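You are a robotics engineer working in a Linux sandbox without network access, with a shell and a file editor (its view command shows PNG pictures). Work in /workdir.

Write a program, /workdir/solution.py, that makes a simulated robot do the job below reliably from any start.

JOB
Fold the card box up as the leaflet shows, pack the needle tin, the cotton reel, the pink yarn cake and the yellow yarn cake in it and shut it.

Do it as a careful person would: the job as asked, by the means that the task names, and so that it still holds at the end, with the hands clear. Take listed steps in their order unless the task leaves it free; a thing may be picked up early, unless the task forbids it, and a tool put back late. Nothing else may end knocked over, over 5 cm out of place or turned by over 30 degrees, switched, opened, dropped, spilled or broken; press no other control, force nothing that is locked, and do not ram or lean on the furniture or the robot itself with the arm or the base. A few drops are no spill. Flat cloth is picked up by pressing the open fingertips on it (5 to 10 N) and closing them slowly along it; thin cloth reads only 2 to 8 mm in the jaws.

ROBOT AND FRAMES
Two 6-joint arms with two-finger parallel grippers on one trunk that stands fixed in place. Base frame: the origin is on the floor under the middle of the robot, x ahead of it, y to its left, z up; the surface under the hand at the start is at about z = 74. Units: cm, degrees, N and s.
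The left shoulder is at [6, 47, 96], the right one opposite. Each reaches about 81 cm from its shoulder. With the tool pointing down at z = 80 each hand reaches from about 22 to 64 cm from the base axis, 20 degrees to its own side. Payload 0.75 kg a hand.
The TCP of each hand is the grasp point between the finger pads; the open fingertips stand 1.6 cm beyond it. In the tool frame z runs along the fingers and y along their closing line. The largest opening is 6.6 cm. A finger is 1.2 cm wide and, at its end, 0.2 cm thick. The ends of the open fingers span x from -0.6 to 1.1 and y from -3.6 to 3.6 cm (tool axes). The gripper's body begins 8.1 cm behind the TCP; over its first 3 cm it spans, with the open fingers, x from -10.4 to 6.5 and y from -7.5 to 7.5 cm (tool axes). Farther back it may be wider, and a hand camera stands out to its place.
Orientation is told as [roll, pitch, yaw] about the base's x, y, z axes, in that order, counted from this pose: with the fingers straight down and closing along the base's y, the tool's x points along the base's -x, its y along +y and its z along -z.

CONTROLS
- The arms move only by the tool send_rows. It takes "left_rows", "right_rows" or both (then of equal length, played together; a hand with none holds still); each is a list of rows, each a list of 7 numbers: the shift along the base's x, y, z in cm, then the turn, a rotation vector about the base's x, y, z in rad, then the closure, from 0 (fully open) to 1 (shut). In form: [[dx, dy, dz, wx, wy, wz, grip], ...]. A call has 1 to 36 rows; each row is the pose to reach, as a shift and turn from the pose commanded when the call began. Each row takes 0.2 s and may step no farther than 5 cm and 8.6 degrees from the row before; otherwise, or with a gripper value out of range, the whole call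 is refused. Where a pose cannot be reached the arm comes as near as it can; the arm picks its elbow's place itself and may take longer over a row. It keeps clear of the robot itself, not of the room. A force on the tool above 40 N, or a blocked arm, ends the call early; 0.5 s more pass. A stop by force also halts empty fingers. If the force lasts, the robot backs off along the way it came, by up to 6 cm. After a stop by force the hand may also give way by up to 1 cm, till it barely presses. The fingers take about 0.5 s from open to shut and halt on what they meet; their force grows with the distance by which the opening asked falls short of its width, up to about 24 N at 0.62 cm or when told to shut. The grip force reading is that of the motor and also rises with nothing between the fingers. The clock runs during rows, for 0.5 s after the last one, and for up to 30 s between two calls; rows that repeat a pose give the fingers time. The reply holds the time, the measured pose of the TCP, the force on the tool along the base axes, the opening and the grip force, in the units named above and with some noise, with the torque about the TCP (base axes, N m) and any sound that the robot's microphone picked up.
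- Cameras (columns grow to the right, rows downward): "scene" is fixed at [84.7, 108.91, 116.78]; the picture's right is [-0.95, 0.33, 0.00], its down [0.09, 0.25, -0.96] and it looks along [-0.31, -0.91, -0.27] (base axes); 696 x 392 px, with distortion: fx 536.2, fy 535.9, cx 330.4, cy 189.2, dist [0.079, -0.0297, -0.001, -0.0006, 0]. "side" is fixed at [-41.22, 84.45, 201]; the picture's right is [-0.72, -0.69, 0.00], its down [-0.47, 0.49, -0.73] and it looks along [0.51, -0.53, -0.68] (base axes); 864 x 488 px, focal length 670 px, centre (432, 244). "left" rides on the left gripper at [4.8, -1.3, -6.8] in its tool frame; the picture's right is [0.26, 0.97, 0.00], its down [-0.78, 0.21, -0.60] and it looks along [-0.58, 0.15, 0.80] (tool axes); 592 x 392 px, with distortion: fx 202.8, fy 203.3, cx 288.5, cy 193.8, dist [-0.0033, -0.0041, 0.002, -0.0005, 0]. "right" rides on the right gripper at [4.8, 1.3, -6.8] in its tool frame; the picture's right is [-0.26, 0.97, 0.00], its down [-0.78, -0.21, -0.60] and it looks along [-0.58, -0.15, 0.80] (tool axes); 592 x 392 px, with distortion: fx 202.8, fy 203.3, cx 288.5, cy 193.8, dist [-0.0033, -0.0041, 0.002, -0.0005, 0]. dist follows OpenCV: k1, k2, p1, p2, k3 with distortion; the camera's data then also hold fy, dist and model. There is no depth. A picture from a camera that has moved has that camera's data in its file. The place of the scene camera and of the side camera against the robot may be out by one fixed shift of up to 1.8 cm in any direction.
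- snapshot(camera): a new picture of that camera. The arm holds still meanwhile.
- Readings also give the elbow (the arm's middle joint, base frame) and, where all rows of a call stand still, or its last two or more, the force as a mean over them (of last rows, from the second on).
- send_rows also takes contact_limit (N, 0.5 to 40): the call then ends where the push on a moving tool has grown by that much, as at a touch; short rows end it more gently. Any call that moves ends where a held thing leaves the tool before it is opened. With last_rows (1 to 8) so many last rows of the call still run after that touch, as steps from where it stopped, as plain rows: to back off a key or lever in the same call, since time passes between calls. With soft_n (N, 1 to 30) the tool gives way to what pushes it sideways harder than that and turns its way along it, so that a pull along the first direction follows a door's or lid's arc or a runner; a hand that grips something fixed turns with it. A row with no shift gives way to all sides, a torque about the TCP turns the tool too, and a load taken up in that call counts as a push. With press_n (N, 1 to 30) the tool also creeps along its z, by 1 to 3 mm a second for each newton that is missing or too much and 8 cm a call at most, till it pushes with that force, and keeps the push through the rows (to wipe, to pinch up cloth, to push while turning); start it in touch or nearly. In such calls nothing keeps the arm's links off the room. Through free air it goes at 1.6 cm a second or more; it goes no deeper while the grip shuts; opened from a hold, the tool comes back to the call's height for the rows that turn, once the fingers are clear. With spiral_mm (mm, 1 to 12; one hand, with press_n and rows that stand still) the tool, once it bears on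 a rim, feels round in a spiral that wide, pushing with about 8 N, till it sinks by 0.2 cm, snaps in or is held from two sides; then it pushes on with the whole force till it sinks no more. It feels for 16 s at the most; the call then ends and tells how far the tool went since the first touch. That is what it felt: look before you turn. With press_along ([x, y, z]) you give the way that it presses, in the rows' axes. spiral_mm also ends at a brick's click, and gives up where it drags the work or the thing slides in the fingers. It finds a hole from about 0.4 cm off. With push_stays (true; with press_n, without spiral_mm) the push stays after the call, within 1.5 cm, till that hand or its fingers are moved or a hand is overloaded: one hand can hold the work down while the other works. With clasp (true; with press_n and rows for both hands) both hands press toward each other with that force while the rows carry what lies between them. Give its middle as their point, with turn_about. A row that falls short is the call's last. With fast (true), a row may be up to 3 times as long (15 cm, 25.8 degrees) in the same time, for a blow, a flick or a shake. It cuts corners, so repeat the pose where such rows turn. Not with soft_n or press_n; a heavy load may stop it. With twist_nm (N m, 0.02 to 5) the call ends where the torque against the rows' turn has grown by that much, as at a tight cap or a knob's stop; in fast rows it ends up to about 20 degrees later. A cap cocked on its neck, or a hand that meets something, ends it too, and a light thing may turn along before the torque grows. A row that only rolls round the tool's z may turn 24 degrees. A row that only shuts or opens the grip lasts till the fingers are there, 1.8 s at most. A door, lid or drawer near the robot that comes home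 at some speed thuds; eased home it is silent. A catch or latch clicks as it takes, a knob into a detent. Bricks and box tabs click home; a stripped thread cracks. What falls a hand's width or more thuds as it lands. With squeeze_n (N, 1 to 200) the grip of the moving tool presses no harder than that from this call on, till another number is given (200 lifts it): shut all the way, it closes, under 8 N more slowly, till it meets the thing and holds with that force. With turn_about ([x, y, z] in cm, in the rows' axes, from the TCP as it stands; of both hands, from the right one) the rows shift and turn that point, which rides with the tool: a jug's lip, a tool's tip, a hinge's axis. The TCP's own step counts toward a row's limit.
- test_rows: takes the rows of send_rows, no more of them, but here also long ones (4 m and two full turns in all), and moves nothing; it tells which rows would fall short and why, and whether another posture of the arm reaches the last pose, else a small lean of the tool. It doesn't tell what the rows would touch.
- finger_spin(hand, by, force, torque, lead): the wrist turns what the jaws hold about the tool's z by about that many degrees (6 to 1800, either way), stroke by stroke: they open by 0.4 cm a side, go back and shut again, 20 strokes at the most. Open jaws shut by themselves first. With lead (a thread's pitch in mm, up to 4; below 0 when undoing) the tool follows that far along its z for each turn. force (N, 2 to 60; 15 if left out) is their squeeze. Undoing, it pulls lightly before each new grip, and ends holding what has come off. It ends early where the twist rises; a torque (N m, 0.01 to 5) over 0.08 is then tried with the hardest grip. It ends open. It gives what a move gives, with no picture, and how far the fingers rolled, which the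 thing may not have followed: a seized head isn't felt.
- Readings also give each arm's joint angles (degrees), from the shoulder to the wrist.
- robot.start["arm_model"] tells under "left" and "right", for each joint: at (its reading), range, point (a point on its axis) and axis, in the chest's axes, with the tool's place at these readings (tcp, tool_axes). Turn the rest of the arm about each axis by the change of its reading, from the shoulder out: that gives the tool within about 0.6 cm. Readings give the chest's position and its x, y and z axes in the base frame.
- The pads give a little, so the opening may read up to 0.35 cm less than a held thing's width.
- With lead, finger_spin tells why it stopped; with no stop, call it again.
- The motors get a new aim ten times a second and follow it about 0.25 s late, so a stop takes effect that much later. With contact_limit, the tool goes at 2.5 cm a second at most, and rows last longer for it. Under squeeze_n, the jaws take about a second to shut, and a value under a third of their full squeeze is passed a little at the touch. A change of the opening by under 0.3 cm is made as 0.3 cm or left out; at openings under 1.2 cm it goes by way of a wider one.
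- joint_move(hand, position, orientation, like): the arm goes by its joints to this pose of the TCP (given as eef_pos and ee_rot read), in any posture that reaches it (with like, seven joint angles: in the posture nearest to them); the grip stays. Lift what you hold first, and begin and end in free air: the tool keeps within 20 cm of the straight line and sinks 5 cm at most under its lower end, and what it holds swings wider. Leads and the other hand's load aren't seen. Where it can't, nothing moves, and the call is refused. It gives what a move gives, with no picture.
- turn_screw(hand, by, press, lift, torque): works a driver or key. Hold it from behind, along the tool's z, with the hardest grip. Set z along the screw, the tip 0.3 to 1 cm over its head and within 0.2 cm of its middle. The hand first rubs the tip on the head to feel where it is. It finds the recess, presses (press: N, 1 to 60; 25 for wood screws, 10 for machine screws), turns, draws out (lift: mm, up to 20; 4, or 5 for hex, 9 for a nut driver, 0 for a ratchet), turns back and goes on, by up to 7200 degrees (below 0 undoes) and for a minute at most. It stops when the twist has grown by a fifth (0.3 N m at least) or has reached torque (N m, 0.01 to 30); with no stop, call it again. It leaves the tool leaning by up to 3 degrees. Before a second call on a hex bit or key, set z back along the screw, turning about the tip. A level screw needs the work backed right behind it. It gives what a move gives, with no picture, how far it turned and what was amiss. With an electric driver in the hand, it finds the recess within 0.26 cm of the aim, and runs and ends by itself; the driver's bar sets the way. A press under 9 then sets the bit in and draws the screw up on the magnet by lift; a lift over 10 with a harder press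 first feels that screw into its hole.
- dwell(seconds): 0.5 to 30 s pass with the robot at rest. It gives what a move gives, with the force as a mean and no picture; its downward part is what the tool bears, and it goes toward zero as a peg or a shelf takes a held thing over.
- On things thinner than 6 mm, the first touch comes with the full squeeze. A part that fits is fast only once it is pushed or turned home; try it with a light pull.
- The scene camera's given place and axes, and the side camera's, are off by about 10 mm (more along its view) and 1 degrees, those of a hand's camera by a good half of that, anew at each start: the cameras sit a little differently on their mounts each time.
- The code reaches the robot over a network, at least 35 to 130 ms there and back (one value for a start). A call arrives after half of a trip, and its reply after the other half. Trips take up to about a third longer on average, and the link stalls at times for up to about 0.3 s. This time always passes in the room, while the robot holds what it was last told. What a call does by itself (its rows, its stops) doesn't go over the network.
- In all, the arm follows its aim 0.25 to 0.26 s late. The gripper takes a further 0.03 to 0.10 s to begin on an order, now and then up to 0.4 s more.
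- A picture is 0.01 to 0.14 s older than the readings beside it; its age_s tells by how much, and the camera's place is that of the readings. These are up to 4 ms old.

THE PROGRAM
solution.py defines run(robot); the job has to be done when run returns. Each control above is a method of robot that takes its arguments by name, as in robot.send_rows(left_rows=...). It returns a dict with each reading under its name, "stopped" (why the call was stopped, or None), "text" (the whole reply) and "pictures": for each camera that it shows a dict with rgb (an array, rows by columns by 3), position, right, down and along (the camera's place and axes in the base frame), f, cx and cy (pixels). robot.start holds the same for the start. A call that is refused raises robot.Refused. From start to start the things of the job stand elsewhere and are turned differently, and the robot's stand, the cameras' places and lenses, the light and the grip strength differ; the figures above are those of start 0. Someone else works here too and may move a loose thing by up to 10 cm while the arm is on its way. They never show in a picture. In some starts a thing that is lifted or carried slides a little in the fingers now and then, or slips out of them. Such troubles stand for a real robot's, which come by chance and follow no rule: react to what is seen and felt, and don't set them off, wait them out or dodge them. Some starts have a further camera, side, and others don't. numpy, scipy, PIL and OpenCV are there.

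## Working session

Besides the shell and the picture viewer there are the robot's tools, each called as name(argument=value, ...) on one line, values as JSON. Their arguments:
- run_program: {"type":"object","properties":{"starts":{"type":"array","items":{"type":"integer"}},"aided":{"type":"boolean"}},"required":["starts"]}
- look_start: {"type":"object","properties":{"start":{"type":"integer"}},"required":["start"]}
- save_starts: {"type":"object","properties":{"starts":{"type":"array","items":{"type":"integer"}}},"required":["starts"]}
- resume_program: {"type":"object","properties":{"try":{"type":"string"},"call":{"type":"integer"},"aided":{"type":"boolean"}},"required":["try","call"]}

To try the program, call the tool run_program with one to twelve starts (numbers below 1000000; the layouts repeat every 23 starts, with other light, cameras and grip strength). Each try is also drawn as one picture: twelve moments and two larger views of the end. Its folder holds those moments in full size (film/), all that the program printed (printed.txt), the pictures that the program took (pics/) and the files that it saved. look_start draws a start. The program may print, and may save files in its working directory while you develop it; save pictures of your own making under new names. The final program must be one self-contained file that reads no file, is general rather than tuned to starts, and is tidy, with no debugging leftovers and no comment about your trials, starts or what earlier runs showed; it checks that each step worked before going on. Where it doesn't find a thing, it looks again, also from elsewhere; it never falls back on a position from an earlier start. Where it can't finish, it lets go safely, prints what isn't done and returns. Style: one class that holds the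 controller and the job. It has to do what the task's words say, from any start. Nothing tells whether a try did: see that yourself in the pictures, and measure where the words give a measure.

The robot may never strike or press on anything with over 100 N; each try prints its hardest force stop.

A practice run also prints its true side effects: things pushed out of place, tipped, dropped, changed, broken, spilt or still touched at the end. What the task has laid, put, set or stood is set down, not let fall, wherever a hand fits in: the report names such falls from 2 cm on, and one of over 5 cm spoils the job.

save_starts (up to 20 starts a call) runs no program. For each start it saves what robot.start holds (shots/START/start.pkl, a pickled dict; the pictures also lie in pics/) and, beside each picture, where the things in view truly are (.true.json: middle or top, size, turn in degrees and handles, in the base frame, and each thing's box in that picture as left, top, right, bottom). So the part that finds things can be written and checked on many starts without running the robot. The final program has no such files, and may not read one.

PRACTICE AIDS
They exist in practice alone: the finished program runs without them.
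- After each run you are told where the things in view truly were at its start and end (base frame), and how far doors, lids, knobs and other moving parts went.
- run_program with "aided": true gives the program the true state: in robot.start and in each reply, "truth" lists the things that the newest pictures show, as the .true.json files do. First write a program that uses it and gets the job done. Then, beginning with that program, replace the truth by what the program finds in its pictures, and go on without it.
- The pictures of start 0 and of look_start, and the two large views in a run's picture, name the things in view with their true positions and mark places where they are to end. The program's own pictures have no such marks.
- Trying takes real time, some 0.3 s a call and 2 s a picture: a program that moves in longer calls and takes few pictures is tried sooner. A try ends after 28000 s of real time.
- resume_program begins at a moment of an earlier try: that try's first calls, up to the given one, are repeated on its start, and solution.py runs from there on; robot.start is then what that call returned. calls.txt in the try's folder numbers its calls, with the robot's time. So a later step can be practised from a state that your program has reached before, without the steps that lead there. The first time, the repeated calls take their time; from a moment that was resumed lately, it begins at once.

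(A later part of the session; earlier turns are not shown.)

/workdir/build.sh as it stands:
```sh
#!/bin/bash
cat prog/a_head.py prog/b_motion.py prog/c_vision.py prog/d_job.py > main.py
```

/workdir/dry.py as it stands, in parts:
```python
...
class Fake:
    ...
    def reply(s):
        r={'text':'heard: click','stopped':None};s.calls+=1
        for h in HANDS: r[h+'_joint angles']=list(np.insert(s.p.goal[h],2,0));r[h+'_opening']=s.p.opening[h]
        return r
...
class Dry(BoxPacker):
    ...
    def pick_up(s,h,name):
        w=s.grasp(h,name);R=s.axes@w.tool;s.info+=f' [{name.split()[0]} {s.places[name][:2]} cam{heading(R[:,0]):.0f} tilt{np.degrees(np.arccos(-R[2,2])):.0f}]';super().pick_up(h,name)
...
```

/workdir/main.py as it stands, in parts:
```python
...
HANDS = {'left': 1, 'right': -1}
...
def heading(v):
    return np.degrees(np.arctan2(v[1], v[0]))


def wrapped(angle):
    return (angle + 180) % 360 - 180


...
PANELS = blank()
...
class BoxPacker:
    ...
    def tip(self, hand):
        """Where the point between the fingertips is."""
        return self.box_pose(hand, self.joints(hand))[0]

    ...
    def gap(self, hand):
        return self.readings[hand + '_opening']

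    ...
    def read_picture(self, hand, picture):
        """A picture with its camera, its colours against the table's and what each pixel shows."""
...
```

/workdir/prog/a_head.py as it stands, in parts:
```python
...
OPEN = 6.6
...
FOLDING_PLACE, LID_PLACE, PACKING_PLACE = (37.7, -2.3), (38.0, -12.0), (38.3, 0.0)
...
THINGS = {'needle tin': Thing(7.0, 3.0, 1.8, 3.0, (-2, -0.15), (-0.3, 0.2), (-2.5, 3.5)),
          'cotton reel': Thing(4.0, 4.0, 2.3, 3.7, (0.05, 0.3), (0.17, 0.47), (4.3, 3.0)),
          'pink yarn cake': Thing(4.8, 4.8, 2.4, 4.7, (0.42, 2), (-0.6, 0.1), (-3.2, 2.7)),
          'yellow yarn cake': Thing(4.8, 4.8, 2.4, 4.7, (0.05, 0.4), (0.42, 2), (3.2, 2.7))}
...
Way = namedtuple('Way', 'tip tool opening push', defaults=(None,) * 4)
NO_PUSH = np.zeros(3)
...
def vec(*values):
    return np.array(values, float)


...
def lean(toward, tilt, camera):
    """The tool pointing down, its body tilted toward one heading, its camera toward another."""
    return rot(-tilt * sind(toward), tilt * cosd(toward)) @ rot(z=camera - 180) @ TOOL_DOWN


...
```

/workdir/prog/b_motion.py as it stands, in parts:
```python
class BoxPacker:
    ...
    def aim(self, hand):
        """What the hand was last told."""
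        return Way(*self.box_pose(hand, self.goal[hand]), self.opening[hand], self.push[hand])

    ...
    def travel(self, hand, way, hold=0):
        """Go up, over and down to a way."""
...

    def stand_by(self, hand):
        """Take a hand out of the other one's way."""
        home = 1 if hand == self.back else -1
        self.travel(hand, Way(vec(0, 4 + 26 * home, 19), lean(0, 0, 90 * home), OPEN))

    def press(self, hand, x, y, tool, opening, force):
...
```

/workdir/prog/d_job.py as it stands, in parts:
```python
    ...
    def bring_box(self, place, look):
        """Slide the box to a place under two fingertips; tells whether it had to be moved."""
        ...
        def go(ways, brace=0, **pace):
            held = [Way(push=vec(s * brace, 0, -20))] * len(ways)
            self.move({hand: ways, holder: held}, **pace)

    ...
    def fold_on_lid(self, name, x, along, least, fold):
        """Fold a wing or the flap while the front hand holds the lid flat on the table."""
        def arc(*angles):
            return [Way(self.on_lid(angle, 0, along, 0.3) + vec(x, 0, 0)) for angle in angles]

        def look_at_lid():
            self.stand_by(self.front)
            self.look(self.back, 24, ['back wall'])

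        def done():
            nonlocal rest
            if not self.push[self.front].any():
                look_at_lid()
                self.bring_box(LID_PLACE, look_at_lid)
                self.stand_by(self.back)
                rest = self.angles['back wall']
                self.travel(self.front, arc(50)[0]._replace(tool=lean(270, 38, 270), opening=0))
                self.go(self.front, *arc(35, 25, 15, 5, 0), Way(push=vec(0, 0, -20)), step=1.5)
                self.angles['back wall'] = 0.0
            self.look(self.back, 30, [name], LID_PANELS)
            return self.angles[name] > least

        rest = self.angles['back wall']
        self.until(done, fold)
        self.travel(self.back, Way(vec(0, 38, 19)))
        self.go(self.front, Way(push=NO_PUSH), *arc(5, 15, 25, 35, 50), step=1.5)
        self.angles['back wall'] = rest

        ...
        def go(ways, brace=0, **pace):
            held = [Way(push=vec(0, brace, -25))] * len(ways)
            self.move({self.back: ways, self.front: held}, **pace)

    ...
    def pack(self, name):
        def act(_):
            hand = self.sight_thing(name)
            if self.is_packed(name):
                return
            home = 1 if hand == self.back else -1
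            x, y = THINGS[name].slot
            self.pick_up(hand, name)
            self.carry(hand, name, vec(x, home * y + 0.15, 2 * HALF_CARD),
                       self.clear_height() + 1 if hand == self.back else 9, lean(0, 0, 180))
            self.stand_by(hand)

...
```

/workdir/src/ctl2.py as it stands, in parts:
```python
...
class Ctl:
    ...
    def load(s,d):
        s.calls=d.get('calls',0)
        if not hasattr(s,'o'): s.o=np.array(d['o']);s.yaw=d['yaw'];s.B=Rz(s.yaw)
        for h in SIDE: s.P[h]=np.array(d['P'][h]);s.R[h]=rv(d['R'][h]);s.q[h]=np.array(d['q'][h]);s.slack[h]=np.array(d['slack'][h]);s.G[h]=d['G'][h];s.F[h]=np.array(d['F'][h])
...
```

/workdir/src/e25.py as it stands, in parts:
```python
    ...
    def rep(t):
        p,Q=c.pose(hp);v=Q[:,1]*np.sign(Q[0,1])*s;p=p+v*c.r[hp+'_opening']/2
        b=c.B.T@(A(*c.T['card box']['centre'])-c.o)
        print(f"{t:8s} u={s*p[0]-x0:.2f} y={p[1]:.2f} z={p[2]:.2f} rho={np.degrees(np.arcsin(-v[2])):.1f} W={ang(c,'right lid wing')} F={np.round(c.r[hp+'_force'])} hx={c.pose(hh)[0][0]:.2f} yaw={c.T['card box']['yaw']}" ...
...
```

```bash
cd /workdir && cat dry.py && cat clear.py && cat mk.sh && cat mont.py && cat lay.py
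```

```text
import sys,pickle,traceback
from main import *
from lay import load
import clear
np.set_printoptions(precision=1,suppress=True,linewidth=200)
class Refused(Exception): pass
class Fake:
    Refused=Refused
    def __init__(s,n): s.start=pickle.load(open(f'shots/{n}/start.pkl','rb'));s.t=0;s.calls=0
    def reply(s):
        r={'text':'heard: click','stopped':None};s.calls+=1
        for h in HANDS: r[h+'_joint angles']=list(np.insert(s.p.goal[h],2,0));r[h+'_opening']=s.p.opening[h]
        return r
    def send_rows(s,left_rows=None,right_rows=None,**kw):
        for rows in(left_rows,right_rows):
            if rows:
                a=np.array([[0]*7]+rows);assert len(rows)<=36 and np.linalg.norm(np.diff(a[:,:3],axis=0),axis=1).max()<5;n=len(rows)
        s.t+=0.2*n+0.6;return s.reply()
    def joint_move(s,**kw): s.t+=1;return s.reply()
    def dwell(s,seconds): s.t+=seconds;return s.reply()
    def test_rows(s,**kw): return {'text':''}
class Dry(BoxPacker):
    def gap(s,h):
        f=sys._getframe(1);n=f.f_code.co_qualname
        return THINGS[f.f_locals['name']].grip if 'holds' in n else 0.2 if 'ear' in n else 0.83 if 'back_wall' in n else s.opening[h]
    def snapshot(s,h): s.snaps+=1;return None
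    def read_picture(s,h,p): return None
    def match_box(s,*a): return True
    def find_blank(s,views):
        b=s.T['card box'];s.mirror=1 if abs(b['yaw'])<90 else -1;s.origin=vec(*b['centre'][:2],74);s.axes=rot(z=b['yaw'])*vec(s.mirror,1,1)
        s.front,s.back=('right','left')[::s.mirror];s.table_edge=24;return True
    def find_thing(s,view,name,floor=0): return [(s.places.get(name,vec(*s.T[name]['centre'][:2],s.T[name]['yaw'])).copy(),0)]
    def back_off(s): traceback.print_exc(limit=4);raise SystemExit
    def pick_up(s,h,name):
        w=s.grasp(h,name);R=s.axes@w.tool;s.info+=f' [{name.split()[0]} {s.places[name][:2]} cam{heading(R[:,0]):.0f} tilt{np.degrees(np.arccos(-R[2,2])):.0f}]';super().pick_up(h,name)
    def commands(s,h,targets):
        s.pend[h]=targets;s.old.setdefault(h,(s.goal[h],s.opening[h]));return super().commands(h,targets)
    def play(s,poses,options):
        n=len(next(iter(s.pend.values())))
        if CHECK:
            parts=s.shape(s.angles);rim=np.vstack([p.rim for p in parts.values()])@s.axes.T+s.origin;names=sum([[k]*len(p.rim) for k,p in parts.items()],[])
            f=sys._getframe(1);tag=[]
            while f and len(tag)<4:
                if f.f_code.co_name not in('move','go','work_front'): tag.append(f'{f.f_code.co_name}:{f.f_lineno}')
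                f=f.f_back
            best=(99,);b2=(99,)
            for i in range(0,n,2):
                q={h:s.pend[h][i][0] if h in s.pend else s.goal[h] for h in HANDS};o={h:s.pend[h][i][1] if h in s.pend else s.opening[h] for h in HANDS}
                best=min(best,clear.hands(q,o))
                if 'travel' in tag[0] or 'carry' in tag[0]:
                    for h in s.pend: b2=min(b2,clear.box(h,q[h],o[h],rim,names))
            if best[0]<CHECK: print('   hands',best,tag[:3])
            if b2[0]<1.5: print('   box',b2,tag[:3])
        s.pend={};s.old={};super().play(poses,options)
CHECK=float(sys.argv[1])
for n in map(int,sys.argv[2:]):
    r=Fake(n);p=Dry(r);r.p=p;p.T=load(n);p.snaps=0;p.pend={};p.old={}
    for name,step in p.steps():
        p.info='';step()
        if CHECK: print(name,f't={r.t:.0f} calls={r.calls} snaps={p.snaps}',p.info)
        elif p.info: print(n if 'clear' in name else '',p.info,end='')
    print(' ',n,round(r.t))
import numpy as np
from main import BoxPacker,HANDS
def boxes(h,o):
    k=HANDS[h]
    return {'rail':([-2.3,-7.6,-9.3],[2.3,7.6,-6.8]),'body':([-3.9,-2.2,-18],[1.8,2.2,-9]),'block':([-11.4,-3,-13.2],[-4,3,-9]),'cam':([2.3,-1.3*k-1.3,-8.7],[6.3,-1.3*k+1.3,-6.6]),
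      'wrist':([-3,-3,-22.5],[3,3,-18]),'f1':([-3.3,o/2,-6.8],[3.3,o/2+2.8,-3.5]),'f2':([-3.3,-o/2-2.8,-6.8],[3.3,-o/2,-3.5]),
      'm1':([-2,o/2,-3.5],[2,o/2+1.9,-1]),'m2':([-2,-o/2-1.9,-3.5],[2,-o/2,-1])}
def pts(lo,hi): return np.stack(np.meshgrid(*[np.linspace(a,b,int((b-a)/1.6)+2) for a,b in zip(lo,hi)]),-1).reshape(-1,3)
P={}
def cloud(h,o):
    k=(h,round(o))
    if k not in P:
        B=boxes(h,k[1]);L=[pts(*b) for b in B.values()];P[k]=(np.vstack(L),sum([[n]*len(l) for n,l in zip(B,L)],[]))
    return P[k]
def dist(X,h,o,only=None):
    best=(99,0,'')
    for m,(l,u) in boxes(h,o).items():
        if only and m not in only: continue
        d=np.maximum(np.array(l)-X,X-u);d=np.linalg.norm(np.maximum(d,0),axis=1)+np.minimum(d.max(1),0);i=d.argmin()
        if d[i]<best[0]: best=(d[i],i,m)
    return best
def hands(q,o):
    (p,R),(p2,R2)=[BoxPacker.arm(h,q[h])[:2] for h in HANDS]
    if np.linalg.norm(p-p2)>36: return (20,'','')
    X,N=cloud('left',o['left']);d,i,m=dist((X@R.T+p-p2)@R2,'right',o['right']);return round(d,1),'L '+N[i],'R '+m
def box(h,q,o,rim,names):
    p,R=BoxPacker.arm(h,q)[:2];d,i,m=dist((rim-p)@R,h,o,('rail','block','cam','body'));return round(d,1),h+' '+m,names[i]
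#!/bin/bash
# usage: mk.sh src/eN.py [run call]
cat src/kin.py src/ctl2.py src/lib.py "$1" > solution.py
if [ -n "$2" ]; then echo "STATE=$(grep "'calls': $3," runs/$2*/states.txt | tail -1)" >> solution.py; fi
import sys,cv2,numpy as np,glob,pickle
# usage: mont.py out cols scale files...
out,cols,sc=sys.argv[1],int(sys.argv[2]),float(sys.argv[3])
ims=[]
for f in sys.argv[4:]:
    if f.endswith('.pkl'):
        d=pickle.load(open(f,'rb'));im=d['pic']['rgb'][:,:,::-1];hand=d['cam'] in('left','right')
    else: im=cv2.imread(f);hand=f.endswith(('_left.png','_right.png'))
    if hand: im=im[::-1,::-1]
    im=cv2.resize(im,(int(592*sc),int(392*sc)) if hand else (int(592*sc),int(592*sc*im.shape[0]/im.shape[1])),interpolation=cv2.INTER_CUBIC if sc>1 else cv2.INTER_AREA)
    o=np.zeros((int(392*sc),int(592*sc),3),np.uint8);o[:im.shape[0]]=im[:o.shape[0]]
    cv2.putText(o,f.split('/')[-1][:-4],(5,15),0,0.5,(0,0,255),1);ims.append(o)
while len(ims)%cols: ims.append(ims[0]*0)
cv2.imwrite(out,np.vstack([np.hstack(ims[i:i+cols]) for i in range(0,len(ims),cols)]))
import json,glob,numpy as np,cv2
def load(n):
    T={}
    for f in glob.glob(f'shots/{n}/pics/*.true.json'):
        d=json.load(open(f))
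        for t in (d if isinstance(d,list) else d.get('things',d)): T[t['name']]=t
    return T
if __name__=='__main__':
  for n in range(23):
    T=load(n);b=T['card box'];s=f"{n:2d} box {b['centre'][0]:5.1f} {b['centre'][1]:5.1f} {b['yaw']:5.0f} "
    for k in('needle tin','cotton reel','pink yarn cake','yellow yarn cake','box leaflet'):
        t=T.get(k)
        if t:
            c=t.get('centre',t.get('top'));d=np.hypot(c[0]-6,abs(c[1])-47)
            s+=f"| {k.split()[0][:3]} {c[0]:4.0f} {c[1]:4.0f} "+(f"d{d:3.0f} " if k!='box leaflet' else '')+(f"{t['yaw']:4.0f} " if k in('needle tin','box leaflet') else '')
        else: s+='| -- '
    print(s)
  print(T['box leaflet'])
```

```bash
cd /workdir && python3 - <<'E'
import re
p='prog/d_job.py';s=open(p).read()
s=s.replace("""            x, y = THINGS[name].slot
            self.pick_up(hand, name)
""","""            x, y = THINGS[name].slot
            self.stand_by(self.front if hand == self.back else self.back)
            self.pick_up(hand, name)
""")
s=s.replace("""                self.bring_box(LID_PLACE, look_at_lid)
                self.stand_by(self.back)
                rest""","""                self.bring_box(LID_PLACE, look_at_lid)
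                self.stand_by(self.back, 38)
                rest""")
s=s.replace("""        self.travel(self.back, Way(vec(0, 38, 19)))
        self.go(self.front, Way(push=NO_PUSH), *arc""","""        self.stand_by(self.back, 38)
        self.go(self.front, Way(push=NO_PUSH), *arc""")
open(p,'w').write(s)
p='prog/b_motion.py';s=open(p).read()
s=s.replace('''    def stand_by(self, hand):
        """Take a hand out of the other one's way."""
        home = 1 if hand == self.back else -1
        self.travel(hand, Way(vec(0, 4 + 26 * home, 19), lean(0, 0, 90 * home), OPEN))
''','''    def stand_by(self, hand, y=None):
        """Take a hand out of the other one's way."""
        home = 1 if hand == self.back else -1
        way = Way(vec(0, y or 4 + 26 * home, 19), lean(0, 0, 90 * home), OPEN)
        now = self.aim(hand)
        if np.linalg.norm(now.tip - way.tip) > 1.5 or (now.tool * way.tool).sum() < 2.97:
            self.travel(hand, way)
''')
open(p,'w').write(s)
E
./build.sh && python3 dry.py 1.2 5 6
```

```text
find the blank t=57 calls=22 snaps=16 
find the things t=57 calls=22 snaps=16 
clear the work area t=103 calls=48 snaps=19  [needle [ 43.2 -33.1] cam157 tilt0] [pink [40.4 35.3] cam161 tilt0] [yellow [54.2 32.4] cam-167 tilt0]
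   hands (np.float64(0.9), 'L rail', 'R f1') ['travel:359', 'press:371', 'fold_flank:947']
   hands (np.float64(0.9), 'L rail', 'R f1') ['press:372', 'fold_flank:947', 'act:983']
   hands (np.float64(0.9), 'L rail', 'R f1') ['lift:929', 'fold_flank:949', 'act:983']
   hands (np.float64(1.1), 'L rail', 'R f1') ['lift:932', 'fold_flank:949', 'act:983']
   hands (np.float64(0.5), 'L rail', 'R f1') ['lift:933', 'fold_flank:949', 'act:983']
   hands (np.float64(0.4), 'L rail', 'R f1') ['lift:936', 'fold_flank:949', 'act:983']
   hands (np.float64(0.5), 'L rail', 'R f1') ['lift:940', 'fold_flank:949', 'act:983']
   hands (np.float64(1.1), 'L rail', 'R f1') ['lift:932', 'fold_flank:949', 'act:983']
   hands (np.float64(0.5), 'L rail', 'R f1') ['lift:933', 'fold_flank:949', 'act:983']
   hands (np.float64(0.4), 'L rail', 'R f1') ['lift:936', 'fold_flank:949', 'act:983']
   hands (np.float64(0.9), 'L rail', 'R f1') ['fold_flank:952', 'act:983', 'until:745']
   hands (np.float64(1.0), 'L block', 'R block') ['fold_flank:956', 'act:983', 'until:745']
fold up the far side t=168 calls=75 snaps=22 
   hands (np.float64(1.0), 'L rail', 'R f2') ['travel:359', 'press:371', 'fold_flank:947']
   hands (np.float64(0.9), 'L rail', 'R f2') ['press:372', 'fold_flank:947', 'act:983']
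   hands (np.float64(0.9), 'L rail', 'R f2') ['lift:929', 'fold_flank:949', 'act:983']
   hands (np.float64(1.1), 'L rail', 'R f2') ['lift:932', 'fold_flank:949', 'act:983']
   hands (np.float64(0.5), 'L rail', 'R f2') ['lift:933', 'fold_flank:949', 'act:983']
   hands (np.float64(0.4), 'L rail', 'R f2') ['lift:936', 'fold_flank:949', 'act:983']
   hands (np.float64(0.5), 'L rail', 'R f2') ['lift:940', 'fold_flank:949', 'act:983']
   hands (np.float64(1.1), 'L rail', 'R f2') ['lift:932', 'fold_flank:949', 'act:983']
   hands (np.float64(0.5), 'L rail', 'R f2') ['lift:933', 'fold_flank:949', 'act:983']
   hands (np.float64(0.4), 'L rail', 'R f2') ['lift:936', 'fold_flank:949', 'act:983']
   hands (np.float64(1.0), 'L rail', 'R f2') ['fold_flank:952', 'act:983', 'until:745']
   hands (np.float64(1.0), 'L block', 'R block') ['fold_flank:956', 'act:983', 'until:745']
fold up the near side t=216 calls=95 snaps=24 
fold in the ears t=333 calls=133 snaps=32 
raise the front wall t=367 calls=147 snaps=34 
lock the front wall t=404 calls=167 snaps=36 
fold the back wall t=473 calls=191 snaps=40 
   hands (np.float64(0.9), 'L f2', 'R block') ['travel:359', 'fold_flank:945', 'fold:1191']
   hands (np.float64(1.1), 'L f2', 'R rail') ['lift:936', 'fold_flank:949', 'fold:1191']
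   hands (np.float64(0.7), 'L m2', 'R block') ['travel:359', 'look:586', 'done:1177']
fold the far wing t=525 calls=213 snaps=43 
   hands (np.float64(1.1), 'L f1', 'R rail') ['lift:936', 'fold_flank:949', 'fold:1191']
   hands (np.float64(1.0), 'L f1', 'R rail') ['fold_flank:952', 'fold:1191', 'until:745']
   hands (np.float64(0.6), 'L m1', 'R block') ['travel:359', 'look:586', 'done:1177']
fold the near wing t=582 calls=237 snaps=46 
fold the flap t=635 calls=257 snaps=49 
pack the needle tin t=683 calls=278 snaps=52  [needle [ 44. -36.] cam157 tilt0]
pack the cotton reel t=710 calls=289 snaps=54  [cotton [ 59.  -24.3] cam83 tilt0]
pack the pink yarn cake t=739 calls=301 snaps=56  [pink [40. 42.] cam172 tilt0]
pack the yellow yarn cake t=768 calls=313 snaps=58  [yellow [54. 42.] cam174 tilt0]
shut the lid t=815 calls=329 snaps=60 
  5 815
find the blank t=57 calls=22 snaps=16 
find the things t=57 calls=22 snaps=16 
clear the work area t=77 calls=32 snaps=17  [cotton [ 24.2 -21.4] cam-125 tilt0]
   hands (np.float64(0.9), 'L f2', 'R rail') ['travel:359', 'press:371', 'fold_flank:947']
   hands (np.float64(0.7), 'L f2', 'R rail') ['press:372', 'fold_flank:947', 'act:983']
   hands (np.float64(0.7), 'L f2', 'R rail') ['lift:929', 'fold_flank:949', 'act:983']
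   hands (np.float64(0.9), 'L f2', 'R rail') ['lift:932', 'fold_flank:949', 'act:983']
   hands (np.float64(0.5), 'L f2', 'R rail') ['lift:933', 'fold_flank:949', 'act:983']
   hands (np.float64(0.4), 'L f2', 'R rail') ['lift:936', 'fold_flank:949', 'act:983']
   hands (np.float64(0.5), 'L f2', 'R rail') ['lift:940', 'fold_flank:949', 'act:983']
   hands (np.float64(0.9), 'L f2', 'R rail') ['lift:932', 'fold_flank:949', 'act:983']
   hands (np.float64(0.5), 'L f2', 'R rail') ['lift:933', 'fold_flank:949', 'act:983']
   hands (np.float64(0.4), 'L f2', 'R rail') ['lift:936', 'fold_flank:949', 'act:983']
   hands (np.float64(1.0), 'L f2', 'R rail') ['fold_flank:952', 'act:983', 'until:745']
   hands (np.float64(1.0), 'L block', 'R block') ['fold_flank:956', 'act:983', 'until:745']
fold up the far side t=145 calls=59 snaps=20 
   hands (np.float64(0.9), 'L f1', 'R rail') ['travel:359', 'press:371', 'fold_flank:947']
   hands (np.float64(0.8), 'L f1', 'R rail') ['press:372', 'fold_flank:947', 'act:983']
   hands (np.float64(0.7), 'L f1', 'R rail') ['lift:929', 'fold_flank:949', 'act:983']
   hands (np.float64(0.9), 'L f1', 'R rail') ['lift:932', 'fold_flank:949', 'act:983']
   hands (np.float64(0.5), 'L f1', 'R rail') ['lift:933', 'fold_flank:949', 'act:983']
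   hands (np.float64(0.4), 'L f1', 'R rail') ['lift:936', 'fold_flank:949', 'act:983']
   hands (np.float64(0.5), 'L f1', 'R rail') ['lift:940', 'fold_flank:949', 'act:983']
   hands (np.float64(0.9), 'L f1', 'R rail') ['lift:932', 'fold_flank:949', 'act:983']
   hands (np.float64(0.5), 'L f1', 'R rail') ['lift:933', 'fold_flank:949', 'act:983']
   hands (np.float64(0.4), 'L f1', 'R rail') ['lift:936', 'fold_flank:949', 'act:983']
   hands (np.float64(1.0), 'L f1', 'R rail') ['fold_flank:952', 'act:983', 'until:745']
   hands (np.float64(1.0), 'L block', 'R block') ['fold_flank:956', 'act:983', 'until:745']
fold up the near side t=194 calls=79 snaps=22 
fold in the ears t=310 calls=117 snaps=30 
raise the front wall t=344 calls=131 snaps=32 
lock the front wall t=382 calls=151 snaps=34 
fold the back wall t=450 calls=175 snaps=38 
   hands (np.float64(0.9), 'L rail', 'R f1') ['lift:936', 'fold_flank:949', 'fold:1191']
   hands (np.float64(1.1), 'L rail', 'R f1') ['fold_flank:952', 'fold:1191', 'until:745']
   hands (np.float64(0.9), 'L block', 'R m1') ['travel:359', 'look:586', 'done:1177']
fold the far wing t=502 calls=197 snaps=41 
   hands (np.float64(0.9), 'L rail', 'R f2') ['lift:936', 'fold_flank:949', 'fold:1191']
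   hands (np.float64(0.9), 'L rail', 'R f2') ['fold_flank:952', 'fold:1191', 'until:745']
   hands (np.float64(0.7), 'L block', 'R f2') ['travel:359', 'look:586', 'done:1177']
fold the near wing t=559 calls=221 snaps=44 
fold the flap t=612 calls=241 snaps=47 
pack the needle tin t=663 calls=262 snaps=50  [needle [ 58.7 -46.3] cam-111 tilt0]
pack the cotton reel t=692 calls=274 snaps=52  [cotton [ 32. -50.] cam173 tilt0]
pack the pink yarn cake t=716 calls=285 snaps=54  [pink [38.4 36.7] cam162 tilt0]
pack the yellow yarn cake t=741 calls=296 snaps=56  [yellow [57.1 36.7] cam169 tilt0]
shut the lid t=788 calls=312 snaps=58 
  6 788
```

```bash
cd /workdir && cat src/lib.py | head -150; ls runs | tail -3; ls runs/078* | head -30
```

```text
L,R='left','right'
def sd(a): return np.sin(np.radians(a))
def cd(a): return np.cos(np.radians(a))
def A(*v): return np.array(v,float)
def ang(c,n): return c.T.get('card box '+n,{}).get('now',-99)
def need(ok):
    if not ok: raise Exception('stopped')
def hold(c,h,p,Q,g=1,F=20,up=5):
    p=A(*p)
    need(c.path({h:[(p+[0,0,up],Q,g)]},joint=True))
    need(c.path({h:[(p+[0,0,1],),(p,),(None,None,None,[0,0,-F])]},step=1.5))
def unhold(c,h,up=8):
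    p=c.aim(h)[0];need(c.path({h:[(None,None,None,[0,0,0]),(p+[0,0,up],)]}))
def side(c,s,y=-5,P=4,top=148):
    def at(u,z,rho=3.5,tilt=0,o=6.6,F=(0,0),dy=0):
        Q=Ry(s*rho)@lean(270,tilt,270)
        return (A(s*(8.15+u),y+dy,z+0.48*sd(tilt))-A(s*cd(rho),0,-sd(rho))*o/2,Q,1-o/6.6,A(-s*F[0],0,F[1]))
    def go(pts,back=0,**kw): need(c.path({R:[at(*p) for p in pts],L:[(None,None,None,[s*back,0,-20])]*len(pts)},**kw))
    need(c.path({R:[at(5.9,8)],L:[([-s*3.5,y+1,8],lean(90,38,90),1)]},joint=True))
    need(c.path({R:[at(5.9,1),at(5.9,0.3),at(5.9,0.3)],L:[([-s*3.5,y+1,1.5],),([-s*3.5,y+1,0.5],),(None,None,None,[0,0,-20])]},step=2))
    for k in range(5):
        go([(5.9,0.0,3.5,0,6.6,(0,-4))],step=1,hold=1)
        go([(5.1,0,3.5,0,6.6,(P,-4))]+[(5.32*cd(a)-0.22,5.32*sd(a)-(0.55 if k and a>15 else 0),3.5,0,6.6,(P,0)) for a in((10,20,29) if k==0 else (8,20,35,45))],3,step=0.33,hold=3);c.state(f'lift{k}',R)
        if k and s*(c.pose(R)[0]-c.aim(R)[0])[0]>-1.1: break
        go([(6.2,3.2,3.5,0,6.6),(6,0.8)],step=1.5);c.state('out')
    go([(5.32*cd(a)+0.14*sd(a)-(5.32*sd(a)-z)*0.1,z,0,t,o,(f,0)) for a,z,f,t,o in((55,3.3,4,12,4.5),(72,3.5,3,30,2.5))],step=0.6)
    def on(a): return (4*cd(a)+0.14*sd(a),0.14+4*sd(a)-0.14*cd(a),0,30,2.5,((2.5+max(a-120,0)/20)*sd(a),(2.5+max(a-120,0)/20)*cd(a)),-1.5)
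    go([on(a) for a in(90,105,120,135,top)],step=0.7,hold=2);a=top
    for i in range(5):
        p=c.pose(R)[0];m=np.degrees(np.arctan2(p[2]-0.24-0.14,s*p[0]-8.15+1.25))+1;c.state(f'top {a:.0f} {m:.0f}',R)
        if m>145.5: break
        a=min(a+(149-m)*1.0,178);go([on(a)],step=0.3,hold=2)
    c.dwell(9);c.state('held',R)
    go([on(a)[:5]+((0,0),-1.5) for a in(120,100)]+[(1.3,4.3,0,30,2.5),(1.5,8,0,30,2.5)],step=1.2);c.state('off',R)
    unhold(c,L)
def ear(c,h,s,top=156,r=4.5,z=3.2):
    k=-1 if h==R else 1
    def at(b,zz=z,o=0,dx=0):
        return (A(s*(8.15+dx),k*8.31,zz)+r*A(-s*sd(b),k*cd(b),0),lean(0,0,90*k*s+k*s*b),1-o/6.6)
    need(c.path({h:[at(-12,7.5,5.5,0.3)]},joint=True))
    need(c.path({h:[at(-12,z,5.5,0.3),at(-12,z,1.5,0.2),at(-12)]},step=1.5,hold=2));c.state('grip',h)
    need(c.path({h:[at(b) for b in np.linspace(-5,top,23)]},turn=7.5,hold=20));c.state('top',h)
    need(c.path({h:[at(b) for b in np.linspace(top-7,90,10)]+[at(90,o=2.4),at(90,o=2.4),at(90,7.5,2.4)]},step=1.5,turn=7.5));c.state('off',h)
def front(c):
    def at(u,z,rho=3.5,o=6.6,F=(0,0),k=1):
        return (A(0,-8.66-u,z)+k*A(0,cd(rho),sd(rho))*o/2,Rx(rho)@lean(0,0,180),1-o/6.6,A(0,F[0],F[1]))
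    def go(pts,back=0,**kw): need(c.path({R:[at(*p) for p in pts],L:[(None,None,None,[0,-back,-25])]*len(pts)},**kw))
    need(c.path({R:[at(11.7,8)],L:[([0,7,10],lean(90,38,90),1)]},joint=True))
    need(c.path({R:[at(11.7,1),at(11.7,0.3),at(11.7,0.3)],L:[([0,7,1.5],),([0,7,0.5],),(None,None,None,[0,0,-25])]},step=2))
    r=11.12
    for k in range(3):
        go([(11.7,0.0,3.5,6.6,(0,-4))],step=1,hold=1)
        go([(10.9,0,3.5,6.6,(3.5,-4)),(10.8,1.2,12 if k!=1 else 3.5,6.6,(3.5,0))],3,step=0.33);c.state('push',R)
        if k==1:
            go([(r*cd(a)-0.22,r*sd(a),3.5,6.6,(3,0)) for a in(16,24,30,35,40)],3,step=0.4);c.state('lift',R)
        else:
            go([(10.2,2.8,35,6.6,(2.5,0.5))],3,step=0.4);c.state('push',R)
            go([(9.7*cd(a)+0.14*sd(a),0.14+9.7*sd(a),t,6.6,(1.5*sd(a),1.5*cd(a))) for a,t in((25,50),(45,45))],step=0.6);c.state('scoop',R)
            if ang(c,'front wall')>20: break
        go([(12.3,6,3.5),(12,1),(11.7,0.3)]);c.state('down',R)
    go([(9.7*cd(a)+0.14*sd(a),0.14+9.7*sd(a),t,6.6,(1.5*sd(a),1.5*cd(a))) for a,t in((65,35),(90,30))],step=0.8);c.state('up',R)
    roll(c,at,go)
def roll(c,at=None,go=None):
    def at(u,z,rho=3.5,o=6.6,F=(0,0),k=1):
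        return (A(0,-8.66-u,z)+k*A(0,cd(rho),sd(rho))*o/2,Rx(rho)@lean(0,0,180),1-o/6.6,A(0,F[0],F[1]))
    def go(pts,back=0,**kw): need(c.path({R:[at(*p) for p in pts],L:[(None,None,None,[0,-back,-25])]*len(pts)},**kw))
    def on(b,r=3.4):
        t=min(b*0.85,90)
        return A(0,5.46)+0.66*A(-sd(t),cd(t))+r*A(-sd(b),cd(b))+0.14*A(cd(b),sd(b))
    go([(5,8.3,30),(9,6,30),(15.5,5,30),(15.5,3,30)]);c.state('let go',R)
    go([(9.5*cd(a)+0.4,9.5*sd(a),30,4.8,(0,0),-1) for a in(35,35)]+[(9.3*cd(a)+0.4,9.3*sd(a),30,4.8,(1.5*sd(a),1.5*cd(a)),-1) for a in(50,70,90)],step=0.9);c.state('up',R)
    go([(*(on(b)+[0.2,0]),30,4.8,(2*cd(b),-2*sd(b)),-1) for b in(20,40,60,75)],step=0.6);c.state('roll75',R)
    for b,zo,f in((90,3.2,3),(105,2.8,5),(120,2.5,5),(135,2.2,4),(150,2.0,3),(165,1.8,2)):
        n=on(b);d=n-A(0.1,zo);go([(*n,np.degrees(np.arctan2(d[1],-d[0])),np.hypot(*d),(0,-f),-1)],step=0.4);c.state(f'roll{b}',R)
    go([(-2.7,0.9,0,2.9,(0,-2),-1)],step=0.4);c.state('low',R)
    go([(-1.5,0.9,0,1.7,(0,-2),-1),(-0.33,0.9,0,0,(0,-2),0)],hold=4,step=0.3);c.state('shut',R)
    go([(-0.33,0.9,0,3,(0,0),0),(-0.33,9,0,3,(0,0),0)],hold=4);c.state('off',R)
def wing(c,s,y=24.5,P=4,top=142,x0=7.7,w=4.52,wait=9,first=0):
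    hp,hh=L,R
    def at(u,z,F=(0,0),rho=10,tilt=0,o=4.5,dy=0):
        Q=Ry(s*rho)@lean(90,tilt,90)
        return (A(s*(x0+u),y+dy,z+0.48*sd(tilt))-A(s*cd(rho),0,-sd(rho))*o/2,Q,1-o/6.6,A(-s*F[0],0,F[1]))
    def go(pts,back=0,**kw): need(c.path({hp:[at(*p) for p in pts],hh:[(None,None,None,[s*back,0,-20])]*len(pts)},**kw))
    H=A(-s*4,y-1,0)
    if not first: presslid(c,-s*4,y-1-13.94)
    if not first: need(c.path({hp:[at(w+0.45,9)]},joint=True));need(c.path({hp:[at(w+0.45,1),at(w+0.45,0.3),at(w+0.45,0.3)]},step=2))
    for n in range(6):
        if first: break
        P=4.5 if n%2 else 6.5
        go([(w+0.45,0.0,(0,-2))],step=1,hold=1)
        go([(w-0.22,0,(3,-2)),(w-0.22,0.15,(P,0))],5,step=0.3,hold=3)
        go([(w*cd(a)-0.22,w*sd(a)-(0.5 if n and a>15 else 0),(P,0)) for a in((10,20,32) if n==0 else (8,20,35,45))],5,step=0.33,hold=2);c.state(f'lift{n}',hp)
        if n and s*(c.pose(hp)[0]-c.aim(hp)[0])[0]>-1.1: break
        go([(w+0.9,3.0),(w+0.6,0.8)],step=1.5);c.state('out')
    else: raise Exception('no lift')
    if first<2: go([(w*cd(a)+0.14*sd(a)-(w*sd(a)-z)*0.1,z,(f,0),0,t,o) for a,z,f,t,o in((55,w*0.62,4,15,3.5),(72,w*0.66,3,30,2.5))],step=0.6)
    else: go([(w,3,(0,0),0,30,2.5)])
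    r=w-1.2
    def on(a): return (r*cd(a)+0.14*sd(a),0.14+r*sd(a)-0.14*cd(a),(2.5*sd(a),2.5*cd(a)),0,30,2.5,1.5)
    go([on(a) for a in(90,105,120,135,150,top)],step=0.6,hold=0);a=top
    for i in range(5):
        p=c.pose(hp)[0];m=np.degrees(np.arctan2(p[2]-0.24-0.14,s*p[0]-x0+1.25))+1;c.state(f'top {a:.0f} {m:.0f}',hp)
        if m>top-2.5: break
        a=min(a+(top-m),190);go([on(a)],step=0.3,hold=2)
    c.dwell(wait);c.state('held',hp)
    go([on(a)[:2]+((0,0),)+on(a)[3:] for a in(140,120,100)]+[(1.6,w-1,(0,0),0,30,2.5),(1.8,8,(0,0),0,30,2.5)],step=1.2);c.state('off',hp)
    need(c.go(L,[s*11,38,17]));letup(c,-s*4,y-1-13.94)
def lidflap(c,top=165,wait=9):
    w=4.58
    def at(u,z,rho=3.5,o=6.6,F=(0,0),k=1):
        return (A(0,30.25+u,z)+k*A(0,-cd(rho),sd(rho))*o/2,Rx(-rho)@lean(0,0,180),1-o/6.6,A(0,-F[0],F[1]))
    def go(pts,back=0,**kw): need(c.path({L:[at(*p) for p in pts],R:[(None,None,None,[0,back,-25])]*len(pts)},**kw))
    presslid(c,0,3.6)
    need(c.path({L:[at(w+0.6,9)]},joint=True))
    need(c.path({L:[at(w+0.6,1),at(w+0.6,0.3),at(w+0.6,0.3)]},step=2))
    for n in range(4):
        go([(w+0.6,0.0,3.5,6.6,(0,-4))],step=1,hold=1)
        if n%2==0:
            go([(w-0.22,0,3.5,6.6,(4,-4))]+[(w*cd(a)-0.22,w*sd(a),3.5,6.6,(4,0)) for a in(10,20,30)],3,step=0.33,hold=3);c.state('lift',L)
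        else:
            go([(w-0.22,0,3.5,6.6,(4,-4)),(w-0.3,0.6,12,6.6,(4,0)),(w-0.7,1.2,35,6.6,(3.5,1)),(w-1.7,1.9,45,6.6,(3,1.5))],3,step=0.25);c.state('scoop',L)
            if ang(c,'lid flap')>20: break
        go([(w+1.2,3,3.5),(w+0.8,1),(w+0.6,0.3)]);c.state('down',L)
    r=w-1.3
    def on(a,rho,o): return (r*cd(a)+0.14*sd(a),0.14+r*sd(a)-0.14*cd(a),rho,o,(3.5*sd(a),3.5*cd(a)))
    go([on(60,40,6.6),on(90,30,6.6),on(top,30,5)],step=0.5,hold=2);a=top
    for i in range(5):
        p=c.pose(L)[0];m=np.degrees(np.arctan2(p[2]-0.14,p[1]-30.25))+2;c.state(f'top {a:.0f} {m:.0f}',L)
        if m>top-2.5: break
        a=min(a+(top-m),190);go([on(a,30,5)],step=0.3,hold=2)
    c.dwell(wait);c.state('held',L)
    go([on(a,30,5)[:4] for a in(90,60)]+[(4,w-1.5,30,5),(7,7,30,5),(9,17,30,5)],step=1.2);c.state('off',L)
    letup(c,0,3.6)
def lidpt(b,l,u,n=0):
    """point u along the lid from its hinge, n off its inner face; back wall at b, lid hinge at l"""
    e=b+l
    return A(0,8.66+5.28*cd(b)+u*cd(e)-n*sd(e),0.14+5.28*sd(b)+u*sd(e)+n*cd(e))
def backwall(c):
    need(c.path({R:[([0,-8.33,10],lean(0,0,180),0.5)],L:[([-7.7,21.5,9],lean(90,15,90),0.4)]},joint=True))
    need(c.path({R:[([0,-8.33,2.5],),(None,None,1),(None,None,None,[0,0,-5])],L:[([-7.7,21.5,2.3],),(None,None,1),(None,)]},hold=3));c.state('grip',L)
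    need(c.path({L:[(lidpt(b,0,7.56,2.2)+[-7.7,0,0],lean(90,15-b*0.6,90)) for b in(10,20,30,40,48)]},step=1.2,hold=10));c.state('up',L)
    need(c.path({L:[(lidpt(b,0,7.56,2.2)+[-7.7,0,0],lean(90,15-b*0.6,90)) for b in(35,24)]+[(None,None,0.6),(None,None,0.6),(lidpt(24,0,7.56,2.2)+[-7.7,0,10],)]},step=1.2));c.state('off',L)
    Q=lean(90,50,90)
    need(c.path({L:[([0,35,16],Q,1),([0,33,1.2],Q),([0,29,1.2],Q)]},step=1.5));c.state('under',L)
    need(c.path({L:[(lidpt(b,0,u,-0.3),Q) for b,u in((10,15),(20,15),(35,14.8),(50,14.5),(65,14),(80,13.5),(88,13.5))]},step=1.2,hold=20));c.snap('scene');c.state('up',L)
def run_back(c):
    Q=lean(90,50,90)
    need(c.path({L:[(lidpt(b,0,13.8,-0.3),Q) for b in(80,65,50,35)]},step=1.5));c.state('back',L)
def lidframe(c):
    """box frame from the flat lid"""
076_start5
077_start5
078_start12
calls.txt
film
film.png
log.pkl
pics
printed.txt
snap00.pkl
snap01.pkl
snap02.pkl
snap03.pkl
snap04.pkl
snap05.pkl
snap06.pkl
snap07.pkl
snap08.pkl
snap09.pkl
snap10.pkl
snap11.pkl
snap12.pkl
snap13.pkl
snap14.pkl
snap15.pkl
solution.py
states.txt
```

```bash
cd /workdir && head -20 runs/078*/calls.txt | cut -c1-200; grep -n "calls" src/ctl2.py | head; ls runs/078*/pics | head; python3 - <<'E'
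import json
d=json.load(open('shots/5/pics/000_scene.true.json'))
for t in (d if isinstance(d,list) else d.get('things',d))[:6]: print(t)
E
```

```text
1 0.9 s joint_move
2 1.8 s joint_move
3 5.2 s send_rows
4 6.4 s send_rows
5 6.5 s snapshot
6 9.0 s send_rows
7 9.1 s snapshot
8 13.2 s send_rows
9 13.3 s snapshot
10 16.7 s send_rows
11 16.8 s snapshot
12 21.3 s send_rows
13 21.4 s snapshot
14 24.8 s send_rows
15 24.9 s snapshot
16 29.6 s send_rows
17 29.7 s snapshot
18 34.1 s send_rows
19 34.2 s snapshot
20 35.4 s send_rows
28:        s.robot=robot;s.r=robot.start;s.n=0;s.calls=0;s.T={};s.seen={};s.take(s.r)
37:        s.calls+=1;s.save('states','a')
40:        open(name+'.txt',mode).write('\n'+repr(dict(calls=s.calls,o=s.o.tolist(),yaw=float(s.yaw),P={h:s.P[h].round(3).tolist() for h in SIDE},R={h:logR(s.R[h]).round(5).tolist() for h in SIDE},q={h:s.q[h].round(3).tolist() for h in SIDE},slack={h:s.slack[h].round(3).tolist() for h in SIDE},G={h:float(s.G[h]) for h in SIDE},F={h:s.F[h].round(2).tolist() for h in SIDE})))
42:        s.calls=d.get('calls',0)
139:        print(f"[{s.calls}] {tag}",x,' '.join(f"{a}={v}" for a,v in now.items() if v!=s.seen.get(a,0)));s.seen.update(now)
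000_left.json
000_left.png
000_right.json
000_right.png
000_scene.json
000_scene.png
000_side.json
000_side.png
006_left.json
006_left.png
{'name': 'card box', 'centre': [39.2, -5.4, 74.1], 'size': [16.3, 17.3, 0.3], 'yaw': 1.0, 'tilt': 0, 'foot_top_z': [74.0, 74.3], 'box': [299, 218, 410, 261]}
{'name': 'needle tin', 'centre': [43.2, -33.1, 74.9], 'size': [7.0, 3.0, 1.8], 'yaw': -23.0, 'tilt': 0, 'foot_top_z': [74.0, 75.8], 'box': [355, 185, 385, 200]}
{'name': 'card box inside', 'top': [39.2, -5.3, 74.3], 'size': [13.6, 13.6], 'yaw': 1.0}
{'name': 'cotton reel', 'centre': [59.0, -24.3, 75.1], 'size': [4.0, 4.0, 2.3], 'yaw': -43.0, 'tilt': 0, 'foot_top_z': [74.0, 76.3], 'box': [283, 188, 301, 203]}
{'name': 'pink yarn cake', 'centre': [40.4, 35.3, 75.2], 'size': [4.8, 4.8, 2.4], 'yaw': -104.0, 'tilt': 0, 'foot_top_z': [74.0, 76.4], 'box': [233, 334, 280, 379]}
{'name': 'yellow yarn cake', 'centre': [54.2, 32.4, 75.2], 'size': [4.8, 4.8, 2.4], 'yaw': 89.0, 'tilt': 0, 'foot_top_z': [74.0, 76.4], 'box': [137, 305, 183, 344]}
```

```bash
cd /workdir && cat > dev.py <<'E'


# ---- development harness ----
import base64, pickle, sys, time, traceback
np.set_printoptions(precision=2, suppress=True, linewidth=220)
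KEYS = {'front wall': 'front wall', 'wall top': 'wall top', 'inner wall': 'inner wall', 'back wall': 'back wall', 'lid': 'lid', 'flap': 'lid flap'}
def short(n): return n if isinstance(n, str) else f'{n[0]}{n[1]:+d}'
class Proxy:
    def __init__(s, robot, dev):
        s.r, s.dev, s.Refused, s.start, s.n = robot, dev, robot.Refused, robot.start, 0
    def __getattr__(s, k):
        def call(**kw):
            s.n += 1
            try: rep = getattr(s.r, k)(**kw)
            except s.Refused as e:
                s.dev.log(f'REFUSED {k} {e}'); raise
            s.dev.take(rep); s.last = rep
            return rep
        return call
class Dev(BoxPacker):
    def __init__(s, robot):
        s.T, s.shown, s.f, s.nv, s.t = {}, {}, open('log.txt', 'w'), 0, 0
        super().__init__(Proxy(robot, s)); s.take(robot.start); s.first = 0
    def take(s, rep):
        for t in rep.get('truth') or []: s.T[t['name']] = t
        s.t = rep.get('time_s', s.t)
    def log(s, *a, show=False):
        print(f'[{s.robot.n} {s.t:.0f}s]', *a, file=s.f, flush=True)
        if show: print(f'[{s.robot.n}]', *a)
    def tname(s, n):
        if isinstance(n, str): return 'card box ' + KEYS.get(n, n)
        side = 'right' if n[1] * s.mirror > 0 else 'left'
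        return f"card box {side} {'lid wing' if n[0] == 'wing' else n[0]}"
    def true_angles(s): return {n: s.T[s.tname(n)]['now'] for n in PANELS if 'now' in s.T.get(s.tname(n), {})}
    def box_error(s):
        b = s.T.get('card box')
        if not b: return f'box {s.origin} {heading(s.axes[0] * vec(1, -s.mirror, 1)):.1f}'
        yaw = heading(s.axes[:, 0] * s.mirror)
        return f"box {s.origin} err {s.origin[:2] - b['centre'][:2]} yaw {yaw:.1f} err {wrapped(yaw - b['yaw']):.1f}"
    def where(s, depth=2):
        f, tag = sys._getframe(depth), []
        while f and len(tag) < 2:
            if f.f_code.co_name not in ('move', 'go', 'work_front', 'play', 'note', 'anchor'): tag.append(f'{f.f_code.co_name}:{f.f_lineno}')
            f = f.f_back
        return '<'.join(tag)
    def note(s, reply):
        super().note(reply)
        now = {n: v for n, v in s.true_angles().items() if abs(v - s.shown.get(n, 0)) >= 2}; s.shown.update(now)
        x = ''
        for h in HANDS:
            t, a = s.tip(h), s.aim(h)
            if t[2] < 14 or np.linalg.norm(t - a.tip) > 0.6: x += f" {h[0].upper()}{t.round(1)} d{(t - a.tip).round(1)} F{(vec(*reply[h + '_force']) @ s.axes).round(0)} o{s.gap(h)}"
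        s.log(s.where(), x, ' '.join(f'{short(n)}={v}' for n, v in now.items()), ' '.join(re.findall('heard: [^.]*', reply['text'])),
              f"STOP {reply['stopped']}" if reply['stopped'] else '', 'REACH ' + reply['text'][:300] if 'out of reach' in reply['text'] else '')
    def snapshot(s, hand):
        pic = s.robot.snapshot(camera=hand)['pictures'][hand]; s.nv += 1
        with open(f'view{s.robot.n:03d}.pkl', 'wb') as f:
            pickle.dump(dict(hand=hand, pic={**pic, 'rgb': cv2.imencode('.png', pic['rgb'])[1]}, state=s.state(), truth=dict(s.T), where=s.where()), f)
        return s.read_picture(hand, pic)
    def state(s):
        return {k: v for k, v in s.__dict__.items() if k not in ('robot', 'surveyed', 'f', 'T', 'shown', 'first', 'readings')} | {
            'calls': s.robot.n, 'readings': {k: v for k, v in s.readings.items() if k not in ('pictures', 'truth', 'text')}}
    def fit_box(s, *a, **kw):
        s.lastfit = fit = super().fit_box(*a, **kw); return fit
    def match_box(s, view, steady, panels, hinges):
        ok = super().match_box(view, steady, panels, hinges); fit = s.__dict__.pop('lastfit'); T = s.true_angles()
        s.log(f'LOOK ok={ok} share {fit.share:.2f} n={len(fit.points)} sig {fit.sigma[[0, 1, 5]]}', s.box_error(),
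              ' '.join(f"{short(n)} {fit.angles[n]:.0f}±{g:.1f}/{T.get(n)}" for n, g in zip(hinges, fit.sigma[6:])))
        return ok
    def find_blank(s, views):
        t = time.process_time(); ok = super().find_blank(views); s.__dict__.pop('lastfit', None)
        s.log('BLANK', ok, s.mirror, s.box_error(), s.offsets, s.mounts, 'edge', s.table_edge, f'cpu {time.process_time() - t:.0f}'); return ok
    def calibrate(s, fits, fingers):
        e = super().calibrate(fits, fingers); s.log(f'CAL {e:.2f} fits', [(f.view.hand[0], len(f.points)) for f in fits]); return e
    def find_thing(s, view, name, *a, **kw):
        r = super().find_thing(view, name, *a, **kw); t = s.T.get(name)
        if r or 'find_things' not in s.where(): s.log('THING', name, [(p.round(1), round(e, 2)) for p, e in r], t and (t['centre'], t['yaw']))
        return r
    def back_off(s):
        s.log('MISHAP', ' | '.join(f'{f.name}:{f.lineno}' for f in traceback.extract_tb(sys.exc_info()[2])), sys.exc_info()[1], show=True)
        s.mishaps = getattr(s, 'mishaps', 0) + 1
        super().back_off()
        if s.mishaps > MAX_MISHAPS: raise Enough
    def steps(s):
        def wrap(i, name, step):
            def f():
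                if i > LAST_STEP: raise Enough
                s.log(f'STEP {i} {name}'); step(); s.__dict__.pop('lastfit', None)
                with open('states.txt', 'a') as g: print(i + 1, s.robot.n, base64.b64encode(pickle.dumps(s.state())).decode(), file=g)
                s.log(f'DONE {i} {name}', s.box_error(), ' '.join(f'{short(n)}={v}' for n, v in s.true_angles().items() if abs(v) > 3))
            return name, f
        return [wrap(i, *st) for i, st in enumerate(super().steps())][s.first:]
class Enough(Exception): pass
MAX_MISHAPS, LAST_STEP, RESUME = 6, 99, None
def run(robot):
    d = Dev(robot)
    if RESUME:
        st = pickle.loads(base64.b64decode(RESUME[1])); d.first = RESUME[0]; d.robot.n = st.pop('calls')
        if 'left_joint angles' in robot.start: st.pop('readings')
        d.__dict__.update(st)
    try: d.run()
    except Enough: print('enough')
    except Exception:
        d.log('CRASH', traceback.format_exc(), show=True)
    print(f't={d.t:.0f}', ' '.join(f'{short(n)}={v}' for n, v in d.true_angles().items() if abs(v) > 3))
E
cat > mkdev.sh <<'E'
#!/bin/bash
# usage: mkdev.sh [python settings] [run step]   e.g. mkdev.sh "LAST_STEP=4" 079_start5 3
./build.sh; cat main.py dev.py > solution.py; echo "$1" >> solution.py
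if [ -n "$2" ]; then l=$(grep "^$3 " runs/$2*/states.txt | tail -1); echo "RESUME=($3,'$(echo $l | cut -d' ' -f3)')" >> solution.py; echo "resume at call $(echo $l | cut -d' ' -f2) of $(ls -d runs/$2*)"; fi
python3 -m py_compile solution.py
E
chmod +x mkdev.sh; ./mkdev.sh "LAST_STEP=4"
```

```text
(no output)
```

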